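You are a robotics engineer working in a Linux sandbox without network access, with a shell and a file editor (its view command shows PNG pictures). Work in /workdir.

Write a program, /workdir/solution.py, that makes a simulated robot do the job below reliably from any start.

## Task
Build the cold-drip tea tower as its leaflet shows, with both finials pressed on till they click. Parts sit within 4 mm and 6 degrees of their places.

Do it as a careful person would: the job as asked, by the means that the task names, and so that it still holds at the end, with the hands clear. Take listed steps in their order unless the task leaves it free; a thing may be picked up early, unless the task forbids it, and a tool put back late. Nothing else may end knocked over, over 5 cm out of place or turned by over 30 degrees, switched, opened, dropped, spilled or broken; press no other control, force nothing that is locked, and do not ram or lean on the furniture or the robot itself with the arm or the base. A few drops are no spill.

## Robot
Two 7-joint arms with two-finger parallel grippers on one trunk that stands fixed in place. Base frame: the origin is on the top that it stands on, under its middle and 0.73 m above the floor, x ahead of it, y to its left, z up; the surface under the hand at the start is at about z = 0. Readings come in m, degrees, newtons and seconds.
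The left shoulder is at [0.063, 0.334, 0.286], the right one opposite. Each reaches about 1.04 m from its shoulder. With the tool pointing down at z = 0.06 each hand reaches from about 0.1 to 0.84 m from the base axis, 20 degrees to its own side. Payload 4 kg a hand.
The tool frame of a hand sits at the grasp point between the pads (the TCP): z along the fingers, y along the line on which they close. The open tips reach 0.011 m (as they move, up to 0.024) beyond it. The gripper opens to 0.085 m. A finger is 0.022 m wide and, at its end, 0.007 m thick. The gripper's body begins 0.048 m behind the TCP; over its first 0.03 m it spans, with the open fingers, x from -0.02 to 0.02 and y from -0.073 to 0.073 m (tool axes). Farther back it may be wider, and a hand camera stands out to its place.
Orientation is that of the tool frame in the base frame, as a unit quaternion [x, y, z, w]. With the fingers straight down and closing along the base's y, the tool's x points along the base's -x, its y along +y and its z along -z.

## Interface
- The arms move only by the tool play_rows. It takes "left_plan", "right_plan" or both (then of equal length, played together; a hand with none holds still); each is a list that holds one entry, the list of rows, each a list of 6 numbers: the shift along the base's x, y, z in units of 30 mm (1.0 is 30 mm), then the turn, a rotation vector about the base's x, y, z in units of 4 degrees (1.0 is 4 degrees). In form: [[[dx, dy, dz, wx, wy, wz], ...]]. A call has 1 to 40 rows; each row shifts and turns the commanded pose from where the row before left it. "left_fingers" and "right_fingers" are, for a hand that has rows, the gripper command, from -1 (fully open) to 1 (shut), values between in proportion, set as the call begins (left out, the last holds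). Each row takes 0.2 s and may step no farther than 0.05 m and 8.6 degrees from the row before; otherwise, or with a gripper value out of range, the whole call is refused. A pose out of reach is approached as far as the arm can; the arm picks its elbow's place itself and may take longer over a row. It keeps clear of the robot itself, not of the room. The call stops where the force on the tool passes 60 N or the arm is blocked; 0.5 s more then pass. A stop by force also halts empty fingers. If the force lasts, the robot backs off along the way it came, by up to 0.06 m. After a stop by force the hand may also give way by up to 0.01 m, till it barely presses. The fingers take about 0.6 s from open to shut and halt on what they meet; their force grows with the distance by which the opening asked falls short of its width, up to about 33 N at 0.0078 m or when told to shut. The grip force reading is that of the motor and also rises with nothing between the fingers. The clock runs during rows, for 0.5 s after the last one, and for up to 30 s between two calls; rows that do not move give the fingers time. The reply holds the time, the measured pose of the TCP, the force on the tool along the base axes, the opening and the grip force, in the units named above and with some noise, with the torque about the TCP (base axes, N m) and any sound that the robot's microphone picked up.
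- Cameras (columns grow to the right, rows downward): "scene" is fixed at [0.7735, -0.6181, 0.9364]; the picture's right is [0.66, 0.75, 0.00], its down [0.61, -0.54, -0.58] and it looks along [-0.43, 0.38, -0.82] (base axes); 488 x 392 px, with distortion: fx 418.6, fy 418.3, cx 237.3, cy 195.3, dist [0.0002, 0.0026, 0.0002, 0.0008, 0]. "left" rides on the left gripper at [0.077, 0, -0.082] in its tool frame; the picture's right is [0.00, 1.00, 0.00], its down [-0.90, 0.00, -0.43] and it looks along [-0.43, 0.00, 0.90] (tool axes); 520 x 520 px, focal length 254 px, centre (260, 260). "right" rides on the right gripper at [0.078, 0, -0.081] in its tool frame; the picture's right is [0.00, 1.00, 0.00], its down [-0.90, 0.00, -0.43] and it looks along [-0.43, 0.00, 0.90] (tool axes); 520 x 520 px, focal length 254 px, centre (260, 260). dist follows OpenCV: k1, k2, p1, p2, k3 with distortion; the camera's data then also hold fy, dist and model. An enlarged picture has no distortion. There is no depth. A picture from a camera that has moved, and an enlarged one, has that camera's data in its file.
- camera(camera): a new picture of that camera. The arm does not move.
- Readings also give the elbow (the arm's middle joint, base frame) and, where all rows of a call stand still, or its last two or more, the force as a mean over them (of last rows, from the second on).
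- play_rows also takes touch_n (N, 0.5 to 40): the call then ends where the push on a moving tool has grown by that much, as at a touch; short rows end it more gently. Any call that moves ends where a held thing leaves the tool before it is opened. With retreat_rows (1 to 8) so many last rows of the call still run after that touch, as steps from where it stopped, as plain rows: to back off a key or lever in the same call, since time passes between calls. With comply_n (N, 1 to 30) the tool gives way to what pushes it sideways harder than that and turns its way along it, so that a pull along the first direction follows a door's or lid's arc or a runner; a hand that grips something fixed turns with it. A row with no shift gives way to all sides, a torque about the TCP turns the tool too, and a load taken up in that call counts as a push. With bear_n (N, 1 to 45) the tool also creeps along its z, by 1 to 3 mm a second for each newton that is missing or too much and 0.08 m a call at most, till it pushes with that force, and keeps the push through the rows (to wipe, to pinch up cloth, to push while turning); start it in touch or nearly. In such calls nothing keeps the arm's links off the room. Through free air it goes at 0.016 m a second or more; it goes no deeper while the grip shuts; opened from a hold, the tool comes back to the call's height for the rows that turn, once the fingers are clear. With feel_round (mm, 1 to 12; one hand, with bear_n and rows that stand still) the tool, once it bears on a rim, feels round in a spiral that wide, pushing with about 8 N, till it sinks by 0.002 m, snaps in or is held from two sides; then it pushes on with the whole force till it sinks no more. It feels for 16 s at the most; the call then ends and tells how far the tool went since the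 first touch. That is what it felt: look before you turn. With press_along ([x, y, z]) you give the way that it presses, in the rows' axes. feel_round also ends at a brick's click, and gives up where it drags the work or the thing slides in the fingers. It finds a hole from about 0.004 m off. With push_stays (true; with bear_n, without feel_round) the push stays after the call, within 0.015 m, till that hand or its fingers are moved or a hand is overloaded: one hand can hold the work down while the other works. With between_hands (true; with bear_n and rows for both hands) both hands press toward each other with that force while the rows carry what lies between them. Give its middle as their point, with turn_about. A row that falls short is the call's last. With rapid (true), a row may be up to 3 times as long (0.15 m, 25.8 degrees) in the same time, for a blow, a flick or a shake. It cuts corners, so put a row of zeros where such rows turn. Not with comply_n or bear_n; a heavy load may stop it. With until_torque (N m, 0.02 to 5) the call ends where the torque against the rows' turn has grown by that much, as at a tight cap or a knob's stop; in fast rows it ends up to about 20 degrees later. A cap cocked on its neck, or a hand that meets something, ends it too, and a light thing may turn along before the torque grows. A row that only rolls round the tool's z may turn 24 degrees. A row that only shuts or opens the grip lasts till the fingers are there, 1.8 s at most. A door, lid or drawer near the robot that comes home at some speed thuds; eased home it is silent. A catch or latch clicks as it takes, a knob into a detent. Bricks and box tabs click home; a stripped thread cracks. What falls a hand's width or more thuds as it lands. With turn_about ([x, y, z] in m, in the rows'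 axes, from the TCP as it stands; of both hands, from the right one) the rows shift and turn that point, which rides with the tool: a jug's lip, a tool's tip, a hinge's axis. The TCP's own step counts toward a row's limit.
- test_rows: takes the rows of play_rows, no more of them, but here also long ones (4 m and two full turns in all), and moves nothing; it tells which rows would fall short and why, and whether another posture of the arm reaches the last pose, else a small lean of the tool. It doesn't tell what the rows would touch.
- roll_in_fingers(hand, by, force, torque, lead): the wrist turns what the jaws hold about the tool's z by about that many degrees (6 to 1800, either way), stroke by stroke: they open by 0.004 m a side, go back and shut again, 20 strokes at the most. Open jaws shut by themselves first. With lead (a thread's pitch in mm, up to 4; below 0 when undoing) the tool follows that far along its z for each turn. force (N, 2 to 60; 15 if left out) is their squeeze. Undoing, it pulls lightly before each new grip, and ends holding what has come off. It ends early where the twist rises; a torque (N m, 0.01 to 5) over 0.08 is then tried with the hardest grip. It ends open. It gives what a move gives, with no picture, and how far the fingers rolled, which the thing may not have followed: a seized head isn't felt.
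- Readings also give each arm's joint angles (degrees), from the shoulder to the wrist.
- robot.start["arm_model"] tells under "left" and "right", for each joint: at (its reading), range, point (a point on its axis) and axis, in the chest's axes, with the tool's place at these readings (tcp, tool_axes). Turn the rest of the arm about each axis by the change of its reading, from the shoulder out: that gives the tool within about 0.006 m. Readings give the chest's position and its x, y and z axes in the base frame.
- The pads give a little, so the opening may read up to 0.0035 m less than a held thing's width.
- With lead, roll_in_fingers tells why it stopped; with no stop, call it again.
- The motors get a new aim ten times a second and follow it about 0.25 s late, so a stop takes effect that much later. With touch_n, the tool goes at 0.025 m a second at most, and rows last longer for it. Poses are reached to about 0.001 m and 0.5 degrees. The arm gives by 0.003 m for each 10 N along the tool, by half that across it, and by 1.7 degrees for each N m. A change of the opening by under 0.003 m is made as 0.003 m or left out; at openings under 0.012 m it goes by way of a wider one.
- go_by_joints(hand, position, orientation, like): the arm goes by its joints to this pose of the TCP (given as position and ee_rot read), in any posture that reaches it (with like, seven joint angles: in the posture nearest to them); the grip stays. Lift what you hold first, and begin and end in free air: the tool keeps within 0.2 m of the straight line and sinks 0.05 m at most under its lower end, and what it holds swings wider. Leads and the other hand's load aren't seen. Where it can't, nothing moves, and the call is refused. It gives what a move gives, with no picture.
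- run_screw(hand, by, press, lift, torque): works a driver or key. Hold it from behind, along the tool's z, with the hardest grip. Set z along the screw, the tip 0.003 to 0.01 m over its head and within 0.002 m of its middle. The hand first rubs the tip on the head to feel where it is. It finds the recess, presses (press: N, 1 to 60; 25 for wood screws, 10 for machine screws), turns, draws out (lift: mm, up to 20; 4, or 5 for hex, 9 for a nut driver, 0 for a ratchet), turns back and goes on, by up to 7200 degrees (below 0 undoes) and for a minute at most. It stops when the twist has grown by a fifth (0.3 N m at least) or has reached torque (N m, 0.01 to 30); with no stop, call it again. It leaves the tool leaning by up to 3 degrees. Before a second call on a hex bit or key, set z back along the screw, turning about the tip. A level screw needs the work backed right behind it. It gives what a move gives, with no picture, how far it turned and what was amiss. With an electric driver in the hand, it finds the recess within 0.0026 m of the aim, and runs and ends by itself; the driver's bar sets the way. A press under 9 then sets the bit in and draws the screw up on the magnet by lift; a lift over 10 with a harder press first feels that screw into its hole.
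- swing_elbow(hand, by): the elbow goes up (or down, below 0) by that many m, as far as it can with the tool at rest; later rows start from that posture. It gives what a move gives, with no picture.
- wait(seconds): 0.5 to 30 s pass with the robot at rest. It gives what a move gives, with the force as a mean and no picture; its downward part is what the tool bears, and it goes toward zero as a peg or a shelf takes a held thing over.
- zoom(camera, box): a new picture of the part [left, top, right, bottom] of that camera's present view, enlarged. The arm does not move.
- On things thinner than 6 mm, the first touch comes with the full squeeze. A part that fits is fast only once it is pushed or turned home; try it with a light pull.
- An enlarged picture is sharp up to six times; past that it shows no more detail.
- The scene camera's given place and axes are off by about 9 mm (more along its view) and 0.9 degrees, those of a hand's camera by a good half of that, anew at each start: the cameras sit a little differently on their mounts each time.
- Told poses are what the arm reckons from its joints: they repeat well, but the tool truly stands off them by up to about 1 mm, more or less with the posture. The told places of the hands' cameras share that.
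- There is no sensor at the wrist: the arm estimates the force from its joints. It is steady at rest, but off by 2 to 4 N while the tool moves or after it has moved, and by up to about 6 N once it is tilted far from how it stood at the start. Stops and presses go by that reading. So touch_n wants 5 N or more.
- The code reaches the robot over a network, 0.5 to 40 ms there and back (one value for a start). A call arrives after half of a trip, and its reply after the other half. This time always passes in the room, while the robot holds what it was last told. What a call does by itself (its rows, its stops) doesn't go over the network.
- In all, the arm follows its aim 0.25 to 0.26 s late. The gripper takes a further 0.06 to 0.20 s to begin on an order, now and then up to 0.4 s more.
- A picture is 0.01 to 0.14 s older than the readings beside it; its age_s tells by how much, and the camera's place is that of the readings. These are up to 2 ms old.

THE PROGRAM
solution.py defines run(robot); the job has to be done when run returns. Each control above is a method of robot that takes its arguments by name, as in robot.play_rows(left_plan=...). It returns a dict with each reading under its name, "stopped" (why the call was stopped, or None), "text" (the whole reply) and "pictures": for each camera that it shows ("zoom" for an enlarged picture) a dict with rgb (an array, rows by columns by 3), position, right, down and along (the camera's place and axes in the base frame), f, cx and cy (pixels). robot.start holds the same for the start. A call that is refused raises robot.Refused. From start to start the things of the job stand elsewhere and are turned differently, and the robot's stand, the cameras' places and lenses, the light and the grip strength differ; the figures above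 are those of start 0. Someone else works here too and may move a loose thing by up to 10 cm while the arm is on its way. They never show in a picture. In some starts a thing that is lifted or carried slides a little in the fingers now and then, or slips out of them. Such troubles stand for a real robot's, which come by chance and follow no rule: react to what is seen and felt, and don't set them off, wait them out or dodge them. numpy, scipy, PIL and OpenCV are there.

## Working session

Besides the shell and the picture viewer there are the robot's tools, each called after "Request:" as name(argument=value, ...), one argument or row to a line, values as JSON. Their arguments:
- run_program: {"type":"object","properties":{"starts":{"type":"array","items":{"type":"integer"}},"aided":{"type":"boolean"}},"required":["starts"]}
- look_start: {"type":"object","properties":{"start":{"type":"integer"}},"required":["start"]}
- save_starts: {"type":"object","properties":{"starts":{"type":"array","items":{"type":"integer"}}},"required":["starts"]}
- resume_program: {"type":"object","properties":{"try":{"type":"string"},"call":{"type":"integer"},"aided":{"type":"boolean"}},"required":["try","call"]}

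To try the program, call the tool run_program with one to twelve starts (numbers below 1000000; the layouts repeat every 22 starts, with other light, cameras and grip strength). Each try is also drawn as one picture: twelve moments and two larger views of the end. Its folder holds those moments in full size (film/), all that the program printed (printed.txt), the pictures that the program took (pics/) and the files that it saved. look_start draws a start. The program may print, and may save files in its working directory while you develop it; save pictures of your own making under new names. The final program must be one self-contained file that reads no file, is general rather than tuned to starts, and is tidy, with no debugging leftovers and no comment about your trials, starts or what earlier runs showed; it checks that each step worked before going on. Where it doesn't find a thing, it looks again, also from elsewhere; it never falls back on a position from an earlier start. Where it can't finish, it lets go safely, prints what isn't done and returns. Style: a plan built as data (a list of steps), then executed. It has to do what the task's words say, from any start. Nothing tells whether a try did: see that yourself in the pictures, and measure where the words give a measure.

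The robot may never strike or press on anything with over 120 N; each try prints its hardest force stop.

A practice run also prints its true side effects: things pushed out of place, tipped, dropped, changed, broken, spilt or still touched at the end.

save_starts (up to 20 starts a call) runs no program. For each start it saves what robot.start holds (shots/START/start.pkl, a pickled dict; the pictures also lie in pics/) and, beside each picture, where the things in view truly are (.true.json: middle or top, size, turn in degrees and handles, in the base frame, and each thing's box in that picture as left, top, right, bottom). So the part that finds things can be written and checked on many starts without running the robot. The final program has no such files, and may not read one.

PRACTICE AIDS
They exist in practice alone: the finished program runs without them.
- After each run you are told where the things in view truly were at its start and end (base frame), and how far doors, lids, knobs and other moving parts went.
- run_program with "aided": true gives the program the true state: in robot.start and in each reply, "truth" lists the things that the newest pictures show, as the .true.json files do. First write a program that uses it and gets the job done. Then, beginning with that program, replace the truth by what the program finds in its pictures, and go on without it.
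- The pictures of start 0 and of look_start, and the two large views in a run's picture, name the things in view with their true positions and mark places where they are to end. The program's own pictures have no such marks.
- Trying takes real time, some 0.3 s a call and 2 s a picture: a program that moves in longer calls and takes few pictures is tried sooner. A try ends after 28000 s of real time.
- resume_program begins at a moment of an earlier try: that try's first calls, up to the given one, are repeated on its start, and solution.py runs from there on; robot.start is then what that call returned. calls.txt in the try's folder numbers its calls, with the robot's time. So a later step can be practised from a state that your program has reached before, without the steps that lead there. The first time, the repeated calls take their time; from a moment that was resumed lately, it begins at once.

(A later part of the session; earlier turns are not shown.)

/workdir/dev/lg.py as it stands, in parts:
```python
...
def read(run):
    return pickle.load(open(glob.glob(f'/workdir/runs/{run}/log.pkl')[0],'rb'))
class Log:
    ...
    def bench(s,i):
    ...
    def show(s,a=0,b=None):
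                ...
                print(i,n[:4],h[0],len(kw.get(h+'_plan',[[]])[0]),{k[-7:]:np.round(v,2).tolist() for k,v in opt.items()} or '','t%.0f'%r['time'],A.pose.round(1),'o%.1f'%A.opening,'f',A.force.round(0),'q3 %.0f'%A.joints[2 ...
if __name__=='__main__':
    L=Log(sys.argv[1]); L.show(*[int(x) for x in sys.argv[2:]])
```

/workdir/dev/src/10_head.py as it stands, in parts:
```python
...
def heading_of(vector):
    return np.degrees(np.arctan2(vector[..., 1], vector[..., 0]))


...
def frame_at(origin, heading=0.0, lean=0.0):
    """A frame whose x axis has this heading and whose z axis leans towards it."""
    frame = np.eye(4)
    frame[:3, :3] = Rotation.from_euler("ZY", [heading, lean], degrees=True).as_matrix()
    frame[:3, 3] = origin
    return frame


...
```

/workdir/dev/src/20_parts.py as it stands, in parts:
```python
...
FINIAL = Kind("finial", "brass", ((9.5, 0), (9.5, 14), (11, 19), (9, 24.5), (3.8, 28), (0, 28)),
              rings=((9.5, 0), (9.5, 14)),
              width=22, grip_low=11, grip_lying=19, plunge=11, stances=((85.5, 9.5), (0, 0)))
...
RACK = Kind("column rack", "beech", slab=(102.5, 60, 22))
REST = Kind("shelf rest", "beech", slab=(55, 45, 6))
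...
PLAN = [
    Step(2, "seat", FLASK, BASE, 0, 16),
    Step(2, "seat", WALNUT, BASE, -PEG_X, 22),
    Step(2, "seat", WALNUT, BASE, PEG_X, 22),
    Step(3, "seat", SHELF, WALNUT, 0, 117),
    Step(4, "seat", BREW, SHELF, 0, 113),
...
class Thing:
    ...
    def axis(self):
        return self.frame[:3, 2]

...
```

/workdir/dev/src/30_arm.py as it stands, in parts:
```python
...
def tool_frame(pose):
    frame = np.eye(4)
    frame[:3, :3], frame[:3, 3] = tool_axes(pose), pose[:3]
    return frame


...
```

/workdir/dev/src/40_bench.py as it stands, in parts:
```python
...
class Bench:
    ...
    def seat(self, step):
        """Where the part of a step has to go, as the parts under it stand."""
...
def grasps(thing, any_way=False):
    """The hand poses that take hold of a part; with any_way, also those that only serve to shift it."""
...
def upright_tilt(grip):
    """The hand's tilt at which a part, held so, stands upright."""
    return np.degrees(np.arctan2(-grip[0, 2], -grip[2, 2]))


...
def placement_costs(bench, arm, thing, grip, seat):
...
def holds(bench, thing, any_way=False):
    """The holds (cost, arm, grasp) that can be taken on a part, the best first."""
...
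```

```bash
cd /workdir/dev; cat >> lg.py <<'EOF'
def full_bench(L,i):
    b=L.bench(i); kw=next(kw for n,kw,r in L.log[i::-1] if n=='mark'); nbuilt=kw['nbuilt']
    th=b.loose; steps=[s for s in PLAN if s.action=='seat']
    b.built=dict(zip(steps,th[:nbuilt])); rest=th[nbuilt:]; b.holders=[t for t in rest if t.kind in(RACK,REST)]; b.loose=[t for t in rest if t.kind not in(RACK,REST)]
    return b
def marks(L,name,arg=''): return [i for i,(n,kw,r) in enumerate(L.log) if n=='mark' and kw['name']==name and arg in kw['arg']]
EOF
python - <<'EOF'
import re
s=open('/workdir/dev/lg.py').read()
m="if __name__=='__main__':\n    L=Log(sys.argv[1]); L.show(*[int(x) for x in sys.argv[2:]])\n"
s=s.replace(m,'')+m
open('/workdir/dev/lg.py','w').write(s)
EOF
cat > t13.py <<'EOF'
from lg import *
for run in ['020_start23','020_start31','020_start35','020_start33']:
    L=Log(run); i=marks(L,'shift')[-1]; b=full_bench(L,i); step=PLAN[11]; seat=b.seat(step)
    print('==',run,seat[:3,3],b.base.heading, b.edge[:3,3])
    for t in b.loose:
        if t.kind is FINIAL:
            print(t.middle,heading_of(t.axis),t.axis[2])
            print([(round(c,1),a.name,p[3:].round()) for c,a,p in holds(b,t)])
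            print([(round(c,1),a.name,p[3:].round()) for c,a,p in holds(b,t,True)[:8]])
    th=Thing(FINIAL,frame_at([400,0,9.5],0,85.5))
    for g in grasps(th):
        grip=np.linalg.inv(tool_frame(g))@th.frame
        print(g[3:],round(upright_tilt(grip)),[(a.name,)+(lambda p,c:(round(c.min(),1),p[c.argmin(),3].round()))(*placement_costs(b,a,th,grip,seat)) for a in b.arms])
EOF
python t13.py
```

```text
== 020_start23 [269.38 139.78 223.98] -197.4295037600691 [  0. 376.   0.]
[379.45 -21.25  10.6 ] -144.16366535146597 0.07845909572784503
[]
[(np.float64(3.0), 'right', array([120.,   0.])), (np.float64(3.7), 'right', array([300., -15.])), (np.float64(4.6), 'right', array([285., -15.])), (np.float64(4.9), 'left', array([285., -15.])), (np.float64(4.9), 'right', array([135.,   0.])), (np.float64(6.2), 'right', array([315., -15.]))]
[0. 0.] -86 [('left', np.float64(inf), np.float64(163.0)), ('right', np.float64(inf), np.float64(163.0))]
[  0. -15.] -100 [('left', np.float64(inf), np.float64(163.0)), ('right', np.float64(inf), np.float64(163.0))]
[ 0. 15.] -70 [('left', np.float64(8.1), np.float64(418.0)), ('right', np.float64(5.5), np.float64(358.0))]
[  0. -30.] -115 [('left', np.float64(inf), np.float64(163.0)), ('right', np.float64(inf), np.float64(163.0))]
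[ 0. 30.] -56 [('left', np.float64(5.7), np.float64(253.0)), ('right', np.float64(4.9), np.float64(358.0))]
[  0. -42.] -128 [('left', np.float64(inf), np.float64(163.0)), ('right', np.float64(inf), np.float64(163.0))]
[180.   0.] 86 [('left', np.float64(4.8), np.float64(223.0)), ('right', np.float64(inf), np.float64(163.0))]
[180. -15.] 70 [('left', np.float64(4.4), np.float64(418.0)), ('right', np.float64(4.3), np.float64(298.0))]
[180.  15.] 100 [('left', np.float64(inf), np.float64(163.0)), ('right', np.float64(inf), np.float64(163.0))]
[180. -30.] 56 [('left', np.float64(4.0), np.float64(223.0)), ('right', np.float64(4.1), np.float64(298.0))]
[180.  30.] 115 [('left', np.float64(inf), np.float64(163.0)), ('right', np.float64(inf), np.float64(163.0))]
[180. -42.] 43 [('left', np.float64(3.2), np.float64(223.0)), ('right', np.float64(3.3), np.float64(328.0))]
== 020_start31 [ 346.98 -155.32  222.76] 44.93789459898895 [280.01 280.01   0.  ]
[ 84.39 -84.65  10.6 ] 168.4958999566689 0.0784590957278451
[(np.float64(1.9), 'left', array([-12.,  30.])), (np.float64(2.5), 'left', array([-12.,  15.])), (np.float64(3.4), 'left', array([-192.,  -15.])), (np.float64(3.4), 'left', array([-192.,  -30.])), (np.float64(3.5), 'right', array([-12.,  30.]))]
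[(np.float64(2.4), 'left', array([330.,   0.])), (np.float64(2.5), 'left', array([300.,  15.])), (np.float64(2.5), 'left', array([315.,  15.])), (np.float64(2.5), 'left', array([330.,  15.])), (np.float64(2.6), 'left', array([345.,  15.])), (np.float64(2.7), 'left', array([225.,  15.])), (np.float64(3.5), 'left', array([315.,   0.])), (np.float64(3.5), 'left', array([240.,   0.]))]
[0. 0.] -86 [('left', np.float64(5.8), np.float64(225.0)), ('right', np.float64(inf), np.float64(45.0))]
[  0. -15.] -100 [('left', np.float64(inf), np.float64(45.0)), ('right', np.float64(inf), np.float64(45.0))]
[ 0. 15.] -70 [('left', np.float64(5.3), np.float64(225.0)), ('right', np.float64(6.4), np.float64(135.0))]
[  0. -30.] -115 [('left', np.float64(inf), np.float64(45.0)), ('right', np.float64(inf), np.float64(45.0))]
[ 0. 30.] -56 [('left', np.float64(4.8), np.float64(240.0)), ('right', np.float64(5.4), np.float64(105.0))]
[  0. -42.] -128 [('left', np.float64(inf), np.float64(45.0)), ('right', np.float64(inf), np.float64(45.0))]
[180.   0.] 86 [('left', np.float64(4.4), np.float64(75.0)), ('right', np.float64(4.7), np.float64(135.0))]
[180. -15.] 70 [('left', np.float64(4.3), np.float64(75.0)), ('right', np.float64(4.3), np.float64(285.0))]
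[180.  15.] 100 [('left', np.float64(inf), np.float64(45.0)), ('right', np.float64(inf), np.float64(45.0))]
[180. -30.] 56 [('left', np.float64(4.1), np.float64(165.0)), ('right', np.float64(4.0), np.float64(135.0))]
[180.  30.] 115 [('left', np.float64(inf), np.float64(45.0)), ('right', np.float64(inf), np.float64(45.0))]
[180. -42.] 43 [('left', np.float64(3.3), np.float64(45.0)), ('right', np.float64(3.2), np.float64(300.0))]
== 020_start35 [441.06  75.79 223.96] 5.980076602242022 [  0. 384.   0.]
[153.06 321.91  10.6 ] 59.92135043526453 0.078459095727845
[]
[(np.float64(4.6), 'right', array([ 0., 30.])), (np.float64(4.6), 'right', array([345.,  30.])), (np.float64(5.0), 'right', array([330.,  30.])), (np.float64(5.9), 'right', array([315.,  30.])), (np.float64(7.1), 'right', array([315.,  45.])), (np.float64(7.1), 'right', array([330.,  45.])), (np.float64(7.2), 'right', array([345.,  45.])), (np.float64(7.3), 'left', array([ 0., 45.]))]
[0. 0.] -86 [('left', np.float64(6.2), np.float64(246.0)), ('right', np.float64(inf), np.float64(6.0))]
[  0. -15.] -100 [('left', np.float64(inf), np.float64(6.0)), ('right', np.float64(inf), np.float64(6.0))]
[ 0. 15.] -70 [('left', np.float64(5.6), np.float64(246.0)), ('right', np.float64(5.4), np.float64(126.0))]
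[  0. -30.] -115 [('left', np.float64(inf), np.float64(6.0)), ('right', np.float64(inf), np.float64(6.0))]
[ 0. 30.] -56 [('left', np.float64(5.0), np.float64(36.0)), ('right', np.float64(4.8), np.float64(336.0))]
[  0. -42.] -128 [('left', np.float64(inf), np.float64(6.0)), ('right', np.float64(inf), np.float64(6.0))]
[180.   0.] 86 [('left', np.float64(4.5), np.float64(81.0)), ('right', np.float64(9.1), np.float64(246.0))]
[180. -15.] 70 [('left', np.float64(4.3), np.float64(81.0)), ('right', np.float64(4.3), np.float64(276.0))]
[180.  15.] 100 [('left', np.float64(inf), np.float64(6.0)), ('right', np.float64(inf), np.float64(6.0))]
[180. -30.] 56 [('left', np.float64(4.0), np.float64(81.0)), ('right', np.float64(4.1), np.float64(276.0))]
[180.  30.] 115 [('left', np.float64(inf), np.float64(6.0)), ('right', np.float64(inf), np.float64(6.0))]
[180. -42.] 43 [('left', np.float64(3.2), np.float64(66.0)), ('right', np.float64(3.3), np.float64(156.0))]
== 020_start33 [ 423.8  -161.34  220.42] 54.7388500811401 [244.58 236.18   0.  ]
[-232.02  -74.9    10.6 ] 133.51125598227068 0.07845909572784511
[(np.float64(2.2), 'right', array([-226.,    0.])), (np.float64(3.0), 'left', array([-46., -15.]))]
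[(np.float64(2.2), 'right', array([135.,   0.])), (np.float64(2.2), 'right', array([150.,   0.])), (np.float64(2.3), 'right', array([120.,   0.])), (np.float64(2.8), 'right', array([105.,   0.])), (np.float64(3.0), 'right', array([165.,   0.])), (np.float64(3.6), 'left', array([315., -15.])), (np.float64(4.0), 'right', array([285.,   0.])), (np.float64(4.1), 'right', array([270.,  15.]))]
[0. 0.] -86 [('left', np.float64(5.6), np.float64(235.0)), ('right', np.float64(6.7), np.float64(295.0))]
[  0. -15.] -100 [('left', np.float64(inf), np.float64(55.0)), ('right', np.float64(inf), np.float64(55.0))]
[ 0. 15.] -70 [('left', np.float64(5.2), np.float64(235.0)), ('right', np.float64(5.8), np.float64(295.0))]
[  0. -30.] -115 [('left', np.float64(inf), np.float64(55.0)), ('right', np.float64(inf), np.float64(55.0))]
[ 0. 30.] -56 [('left', np.float64(4.7), np.float64(235.0)), ('right', np.float64(5.2), np.float64(100.0))]
[  0. -42.] -128 [('left', np.float64(inf), np.float64(55.0)), ('right', np.float64(inf), np.float64(55.0))]
[180.   0.] 86 [('left', np.float64(4.4), np.float64(85.0)), ('right', np.float64(4.5), np.float64(145.0))]
[180. -15.] 70 [('left', np.float64(4.3), np.float64(85.0)), ('right', np.float64(4.3), np.float64(280.0))]
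[180.  15.] 100 [('left', np.float64(inf), np.float64(55.0)), ('right', np.float64(inf), np.float64(55.0))]
[180. -30.] 56 [('left', np.float64(4.1), np.float64(160.0)), ('right', np.float64(4.0), np.float64(280.0))]
[180.  30.] 115 [('left', np.float64(inf), np.float64(55.0)), ('right', np.float64(inf), np.float64(55.0))]
[180. -42.] 43 [('left', np.float64(3.3), np.float64(55.0)), ('right', np.float64(3.2), np.float64(130.0))]
```

```bash
cd /workdir/dev; python - <<'EOF'
from lg import *
L=Log('020_start31'); i=marks(L,'seat','finial')[0]; j=marks(L,'shift')[0]; L.show(i,j)
EOF
```

```text
576 ## seat panel 6: seat the finial (first)
577 ## pick 
578 play r 13  t587 [ 385.8 -526.7  429.6  -31.     0.1] o73.9 f [-2. -0. -1.] q3 15  
579 play l 26 {'fingers': 0.06} t593 [ 496.4 -128.8  160.8    6.9  -14.8] o39.9 f [ 1. -1.  2.] q3 2  
580 zoom left [204, 215, 290, 301]
582    fit sight finial 1 q 0.57 [ 4.9 -2.   0. ] [22.   0.  -1.7]
583    fit sight finial 1 q 0.51 [ 1.5 -7.4  0. ] [-12.    0.    0.9]
584    fit sight finial 1 q 0.50 [ 0.4 -4.4  0. ] [-10.4  -0.    0.8]
585    fit sight finial 1 q 0.48 [ 6.5 -2.4  0. ] [-12.7   0.    1. ]
586    fit sight finial 1 q 0.42 [ 7.4 -7.1  0. ] [ 1.5  0.  -0.1]
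587    fit sight finial 1 q 0.44 [ 5.5 -8.6  0. ] [-10.   -0.    0.8]
588    fit sight finial 1 q 0.50 [4.6 0.7 0. ] [-7.2  0.   0.6]
589    fit sight finial 1 q 0.65 [7.6 5.6 0. ] [-15.   -0.    1.2]
590 ## pick 
591 play l 5 {'fingers': 0.06} t596 [ 502.6 -123.   160.8  -23.2  -15.1] o39.9 f [ 3. -2.  1.] q3 -8  
592 zoom left [204, 215, 290, 301]
594    fit sight finial 1 q 0.79 [-0.9  0.3  0. ] [-0.4  0.   0. ]
595    fit sight finial 1 q 0.47 [-3.7 -5.3  0. ] [ 0.1  0.  -0. ]
596    fit sight finial 1 q 0.50 [5.2 2.6 0. ] [ 2.9  0.  -0.2]
597    fit sight finial 1 q 0.48 [ 4.8 -3.5  0. ] [ 2.5  0.  -0.2]
598    fit sight finial 1 q 0.45 [ 5.7 -0.5  0. ] [29.2  0.  -2.3]
599    fit sight finial 1 q 0.32 [-8.5  2.3  0. ] [20.   0.  -1.6]
600    fit sight finial 1 q 0.52 [4.4 5.  0. ] [ 3.3  0.  -0.3]
601    fit sight finial 1 q 0.51 [-4.2 -1.9  0. ] [ 1.5 -0.  -0.1]
602 camera left 
604    fit check_neighbours drip needle 1 q 0.66 [-0.7  2.3  0. ] [0. 0. 0.]
605 play l 17 {'touch_n': 8} t601 [ 500.3 -122.5   79.   -22.6  -15.1] o39.9 f [ 2. -2.  3.] q3 -5  
606 zoom left [198, 235, 284, 321]
608    fit sight finial 1 q 0.83 [-0.3  0.1  0. ] [-0.  0.  0.]
609 play l 1  t602 [ 500.3 -122.7   79.5  -22.6  -15.1] o39.9 f [ 3. -2.  3.] q3 -6  
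610 play l 11 {'touch_n': 8} t605 [ 500.6 -123.3   28.6  -22.6  -15.1] o39.9 f [ 2. -2.  2.] q3 -4  
611 zoom left [189, 263, 278, 352]
613    fit sight finial 1 q 0.86 [0. 0. 0.] [-0.1 -0.   0. ]
614 play l 1  t607 [ 500.5 -123.1   28.9  -22.6  -15.1] o39.9 f [ 2. -2.  2.] q3 -4  
615 play l 1 {'fingers': 1.0} t608 [ 500.5 -123.    28.6  -22.6  -15.1] o21.6 f [ 2. -2.  1.] q3 -4  
616 play l 6  t610 [ 500.5 -122.3   78.2  -22.6  -15.1] o21.6 f [ 2. -2.  0.] q3 -5  
617 ## line_up 
618 play l 40  t619 [ 246.  -171.8  322.5  159.3   60.8] o21.6 f [1. 0. 1.] q3 -38  
619 play l 2  t620 [ 263.9 -204.3  308.   148.5   70.3] o21.6 f [ 2. -1.  1.] q3 -34  
620 zoom left [0, 0, 520, 520]
622    fit sight_tower base 10 q 0.69 [1.2 0.2 0. ] [0. 0. 2.]
623 play l 4  t622 [ 227.  -263.9  292.9  148.5   70.7] o21.6 f [2. 0. 1.] q3 -32  
624 zoom left [204, 0, 519, 315]
626    fit sight_tower base 10 q 0.65 [-1.   1.4  0.2] [ 0.   0.  -1.8]
627 play l 3  t625 [ 246.3 -232.3  283.6  148.8   70.6] o21.6 f [ 1. -1. -0.] q3 -33  
628 zoom left [0, 0, 520, 520]
630    fit sight_tower base 10 q 0.64 [ 0.3 -0.1 -0.1] [0.  0.  0.1]
631 zoom left [141, 158, 332, 349]
633    fit fit_held finial 1 q 0.61 [0.1 0.2 0. ] [ 0. -0.  0.]
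634    fit fit_held finial 1 q 0.54 [ 0.   0.  -3.9] [ 0. -0.  0.]
635    fit fit_held finial 1 q 0.65 [11.3 -6.3 -1. ] [ 0. -0.  0.]
636    fit fit_held finial 1 q 0.76 [ 6.6 -2.5  2.1] [ 0.  -7.9 -0. ]
637    fit line_up brass column 1 q 0.75 [-0.2  0.2  0. ] [0. 0. 0.]
638 play l 2  t628 [ 242.4 -232.5  268.3  149.    62.3] o21.6 f [ 2. -0.  1.] q3 -36  
639 ## lower 
640 play l 9 {'touch_n': 8} t630 [ 242.9 -232.   259.5  149.1   62.7] o21.6 f [ 1. -2.  2.] q3 -36 stopped in row 7 (left hand): the force on the too 
641 zoom left [183, 253, 295, 365]
643    fit fit_held finial 1 q 0.54 [ 0.1  0.1 -0. ] [0. 0. 0.]
644    fit fit_held finial 1 q 0.74 [ 0.   0.1 -0.8] [0. 0. 0.]
645    fit fit_held finial 1 q 0.72 [ 1.9 -1.4 -0.5] [0. 0. 0.]
646    fit fit_held finial 1 q 0.84 [-3.8  3.2 -1.5] [-0.   1.8  0. ]
647 ## lower 
648 play l 7 {'touch_n': 14} t632 [ 241.  -232.4  243.   149.    62.9] o21.6 f [-0. -1.  5.] q3 -35  
649 ## let_go 
650 play l 1 {'fingers': 0.06} t634 [ 241.  -232.2  242.8  148.9   62.9] o39.9 f [ 1. -2. -1.] q3 -35  
651 play l 5  t636 [ 241.2 -232.2  289.6  148.9   62.2] o39.9 f [ 2. -1. -1.] q3 -37  ['heard: thud']
652 zoom left [189, 167, 293, 271]
654    fit inspect finial 1 q 0.57 [ 2.3 -0.   0. ] [ 0.  0. -0.]
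655 ## press panel 6: press the finial (first)
656 play l 33 {'fingers': 1.0} t644 [ 263.  -241.4  304.4  -75.     0.3] o0.0 f [ 3. -2.  1.] q3 -27  
657 zoom left [57, 126, 300, 369]
659    fit sight_tower base 11 q 0.65 [-0.9  0.8  0. ] [0.  0.  0.7]
660 zoom left [198, 223, 284, 309]
662    fit inspect finial 1 q 0.28 [-4.7  5.1  0. ] [0. 0. 0.]
663 play l 8 {'fingers': -1.0} t648 [ 293.8 -189.2  376.1  239.6   -0.4] o85.3 f [ 2. -3.  2.] q3 -35  
664 go_b l 0  t651 [ 294.1 -189.3  376.   239.5   -0.4] o85.3 f [ 3. -2.  0.] q3 -2  
665 camera left 
667 zoom left [140, 102, 343, 305]
669    fit sight_tower base 11 q 0.72 [ 0.5 -0.1  0. ] [ 0.  0. -0.]
670 zoom left [202, 114, 288, 200]
672    fit inspect finial 1 q 0.39 [5.2 2.5 0. ] [0. 0. 0.]
673 play l 15 {'fingers': -1.0} t656 [ 206.1 -219.8  375.9  -20.4   -0.2] o85.3 f [ 4. -1.  1.] q3 17  
674 camera left 
676 zoom left [61, 0, 300, 239]
678    fit sight_tower base 11 q 0.72 [0.3 0.1 0. ] [0. 0. 0.]
679 zoom left [203, 112, 289, 198]
681    fit inspect finial 1 q 0.43 [-5.1  4.5  0. ] [0. 0. 0.]
682 !! {'text': 'the finial is not where it was', 'where': ['press', 'inspect']}
683 ## recover the finial is not where it was
684 ## search 
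685 play l 18 {'fingers': -1.0} t663 [ 312.7 -207.4  276.7  214.3    0.2] o85.3 f [ 1. -2.  2.] q3 -8  
686 camera left 
688 play l 12 {'fingers': -1.0} t666 [ 243.9 -184.8  277.3  -70.     0.1] o85.3 f [ 3. -2.  2.] q3 6  
689 camera left 
691 play l 8 {'fingers': -1.0} t669 [ 207.8 -220.5  278.4  -20.3   -0.2] o85.3 f [ 3. -1.  1.] q3 18  
692 camera left 
694 ## seat panel 6: seat the finial (first)
695 ## pick 
696 play l 14 {'fingers': 0.06} t684 [229.3 110.7 159.3   5.1  29.9] o40.3 f [ 2. -1.  3.] q3 23  
697 zoom left [202, 107, 288, 193]
699    fit sight finial 1 q 0.85 [-0.3  4.   0. ] [-0.2 -0.   0. ]
700    fit sight finial 1 q 0.58 [-1.   3.4  0. ] [10.6  0.  -0.8]
701    fit sight finial 1 q 0.45 [-0.2 -2.3  0. ] [17.8 -0.  -1.4]
702    fit sight finial 1 q 0.51 [-4.9 -1.3  0. ] [ 4.9  0.  -0.4]
703    fit sight finial 1 q 0.54 [-2.6  4.5  0. ] [-2.7 -0.   0.2]
704    fit sight finial 1 q 0.49 [ 2.4 -5.6  0. ] [24.1  0.  -1.9]
705    fit sight finial 1 q 0.38 [-5.  -5.1  0. ] [10.8 -0.  -0.8]
706    fit sight finial 1 q 0.46 [-2.3 -2.1  0. ] [-10.   -0.    0.8]
707 play l 17 {'touch_n': 8} t689 [229.5 114.3  77.5   5.1  29.9] o40.3 f [ 2. -0.  3.] q3 19  
708 zoom left [196, 189, 282, 275]
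710    fit sight finial 1 q 0.80 [-0.1 -0.7  0. ] [-0.2 -0.   0. ]
711 play l 1  t690 [229.5 113.3  77.6   5.1  29.8] o40.3 f [ 3. -1.  2.] q3 19  
712 play l 10 {'touch_n': 8} t693 [229.2 113.6  27.3   5.2  30. ] o40.3 f [ 2. -1.  3.] q3 17  
713 zoom left [191, 270, 277, 356]
715    fit sight finial 1 q 0.79 [-0. -0.  0.] [ 0. -0. -0.]
716 play l 1  t695 [229.4 113.6  27.6   5.2  30. ] o40.3 f [ 2. -1.  3.] q3 17  
717 play l 1 {'fingers': 1.0} t696 [229.3 113.6  27.4   5.2  30. ] o20.8 f [ 2. -1.  3.] q3 17  
718 play l 6  t698 [229.6 113.7  77.4   5.2  29.9] o20.8 f [ 0. -2.  1.] q3 20  
719 ## line_up 
720 play l 27  t704 [ 247.9 -206.3  311.2  225.   -55.2] o20.8 f [ 1. -0.  0.] q3 -35  
721 go_b l 0  t706 [ 247.8 -206.8  310.9  224.9  -55.3] o20.8 f [ 1. -2.  1.] q3 -3  
722 zoom left [65, 308, 276, 519]
724    fit sight_tower base 10 q 0.59 [-2.5  2.4  0. ] [ 0.   0.  -0.3]
725 play l 3  t708 [ 297.3 -254.9  300.1  224.8  -55.5] o20.8 f [ 1. -2.  2.] q3 -3  
726 zoom left [203, 309, 413, 519]
728    fit sight_tower base 10 q 0.62 [-0.4 -0.1 -0.6] [ 0.   0.  -0.1]
729 play l 3  t710 [ 269.8 -227.3  284.9  224.5  -55.4] o20.8 f [-0. -2.  1.] q3 -4  
730 zoom left [115, 303, 331, 519]
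732    fit sight_tower base 10 q 0.61 [-0.  -0.  -0.2] [ 0.  0. -0.]
733 zoom left [192, 277, 278, 363]
735    fit fit_held finial 1 q 0.55 [-0.4  0.4 -0. ] [ 0. -0.  0.]
736    fit fit_held finial 1 q 0.58 [-0.4  0.4 -0.6] [ 0. -0.  0.]
737    fit fit_held finial 1 q 0.50 [-0.6 -0.9 -0.1] [ 0. -0.  0.]
738    fit fit_held finial 1 q 0.57 [-1.5 -2.3 -0.3] [-0.  -7.4 -0. ]
739    fit line_up brass column 1 q 0.00 [0. 0. 0.] [ 0.  0. -0.]
740 play l 1  t714 [ 270.2 -228.7  269.5  224.3  -55.5] o20.8 f [ 0. -2.  3.] q3 -3  
741 ## lower 
742 play l 9 {'touch_n': 8} t716 [ 270.8 -228.3  258.5  224.4  -55.7] o20.8 f [-0. -3.  4.] q3 -4 stopped in row 7 (left hand): the force on the too 
743 zoom left [184, 260, 289, 365]
745    fit fit_held finial 1 q 0.57 [ 0.2 -0.2  0. ] [ 0. -0.  0.]
746    fit fit_held finial 1 q 0.55 [-0.2  0.2 -7.8] [ 0. -0.  0.]
747    fit fit_held finial 1 q 0.63 [0.7 2.  0.1] [ 0. -0.  0.]
748    fit fit_held finial 1 q 0.58 [1.6 2.  2. ] [0.  4.7 0. ]
749 ## lower 
750 play l 7 {'touch_n': 14} t718 [ 269.9 -228.4  256.5  224.4  -55.9] o21.6 f [ 0. -1.  3.] q3 -4 stopped in row 6 (left hand): the force on the too 
751 zoom left [186, 263, 291, 368]
753    fit fit_held finial 1 q 0.61 [ 0.5 -0.5 -0. ] [-0. -0.  0.]
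754    fit fit_held finial 1 q 0.65 [ 0.6 -0.6  4.3] [-0. -0.  0.]
755    fit fit_held finial 1 q 0.62 [ 0.2 -1.4 -0.1] [-0. -0.  0.]
756    fit fit_held finial 1 q 0.66 [ 0.7 -0.4  4.4] [0.  0.9 0. ]
757 play l 3  t720 [ 269.8 -227.8  284.2  224.3  -55.6] o21.6 f [ 1. -2. -1.] q3 -4  
758 ## line_up 
759 play l 3  t721 [ 244.6 -203.9  304.5  224.5  -54.9] o21.6 f [ 1. -3.  2.] q3 -5  
760 zoom left [57, 300, 276, 519]
762    fit sight_tower base 10 q 0.63 [ 0.2 -0.1  0. ] [0.  0.  0.1]
763 play l 3  t723 [ 293.5 -254.5  295.   223.8  -55.4] o21.6 f [ 1. -1.  4.] q3 -3  
764 zoom left [203, 310, 412, 519]
766    fit sight_tower base 10 q 0.65 [-0.1  0.  -0.2] [ 0.  0. -0.]
767 play l 3  t725 [ 269.  -229.2  280.9  224.4  -55.2] o21.6 f [ 2. -3.  0.] q3 -4  
768 zoom left [117, 303, 333, 519]
770    fit sight_tower base 10 q 0.64 [0.  0.  0.2] [ 0.  0. -0.]
771 zoom left [193, 277, 280, 364]
773    fit fit_held finial 1 q 0.64 [-0.3  0.3 -0. ] [ 0. -0. -0.]
774    fit fit_held finial 1 q 0.65 [-0.3  0.3  0.9] [ 0. -0. -0.]
775    fit fit_held finial 1 q 0.65 [-0.4  0.  -0. ] [ 0. -0. -0.]
776    fit fit_held finial 1 q 0.66 [-0.4  0.1  0.1] [0.  0.3 0. ]
777    fit line_up brass column 1 q 0.00 [0. 0. 0.] [ 0.  0. -0.]
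778 play l 1  t727 [ 269.7 -229.7  265.2  224.3  -55.6] o21.6 f [ 2. -1.  1.] q3 -4  
779 ## lower 
780 play l 9 {'touch_n': 8} t729 [ 269.3 -231.   256.1  224.4  -55.5] o21.6 f [ 0. -2.  1.] q3 -4 stopped in row 6 (left hand): the force on the too 
781 zoom left [183, 258, 292, 367]
783    fit fit_held finial 1 q 0.64 [ 0.2 -0.2 -0. ] [-0.  0.  0.]
784    fit fit_held finial 1 q 0.64 [ 0.1 -0.1 -1.2] [-0.  0.  0.]
785    fit fit_held finial 1 q 0.60 [0.7 1.4 0.1] [-0.  0.  0.]
786    fit fit_held finial 1 q 0.67 [ 0.2 -0.1  0.9] [0.  0.5 0. ]
787 ## lower 
788 play l 7 {'touch_n': 14} t732 [ 270.3 -229.7  247.7  224.5  -55.6] o21.2 f [ 2. -2.  3.] q3 -5 stopped in row 7 (left hand): the force on the too 
789 ## let_go 
790 play l 1 {'fingers': 0.06} t732 [ 269.1 -229.5  246.7  224.5  -55.1] o39.7 f [ 2. -2.  1.] q3 -5  
791 play l 6  t734 [ 269.2 -229.2  296.8  224.3  -55.4] o39.9 f [ 1. -3.  0.] q3 -5  
792 zoom left [198, 296, 284, 382]
794    fit inspect finial 1 q 0.74 [ 1.6 -1.   0. ] [ 0.  0. -0.]
795 ## press panel 6: press the finial (first)
796 play l 12 {'fingers': 1.0} t738 [ 260.5 -240.2  304.4  -75.    -0.2] o0.0 f [ 2. -2. -1.] q3 27  
797 zoom left [59, 130, 300, 371]
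799    fit sight_tower base 11 q 0.63 [ 1.8 -1.6  0. ] [0.  0.  0.6]
800 zoom left [196, 220, 282, 306]
802    fit inspect finial 1 q 0.75 [-2.3  1.5  0. ] [ 0.  0. -0.]
803 play l 2 {'fingers': 1.0} t740 [ 259.7 -239.6  303.9  -74.8    0.3] o0.0 f [ 2. -2. -0.] q3 27  
804 play l 1  t741 [ 260.1 -240.5  281.   -74.8    0.3] o0.0 f [ 2. -1.  1.] q3 27  
805 play l 21 {'touch_n': 18} t746 [ 259.9 -241.7  274.2  -74.9   -0.4] o0.0 f [ 1. -3.  1.] q3 28 stopped in row 20 (left hand): the force on the to ['heard: snap']
806 play l 2  t747 [ 259.6 -238.7  304.9  -74.9    0.2] o0.0 f [ 3. -1. -1.] q3 28  
807 ## seat panel 6: seat the finial (second)
```

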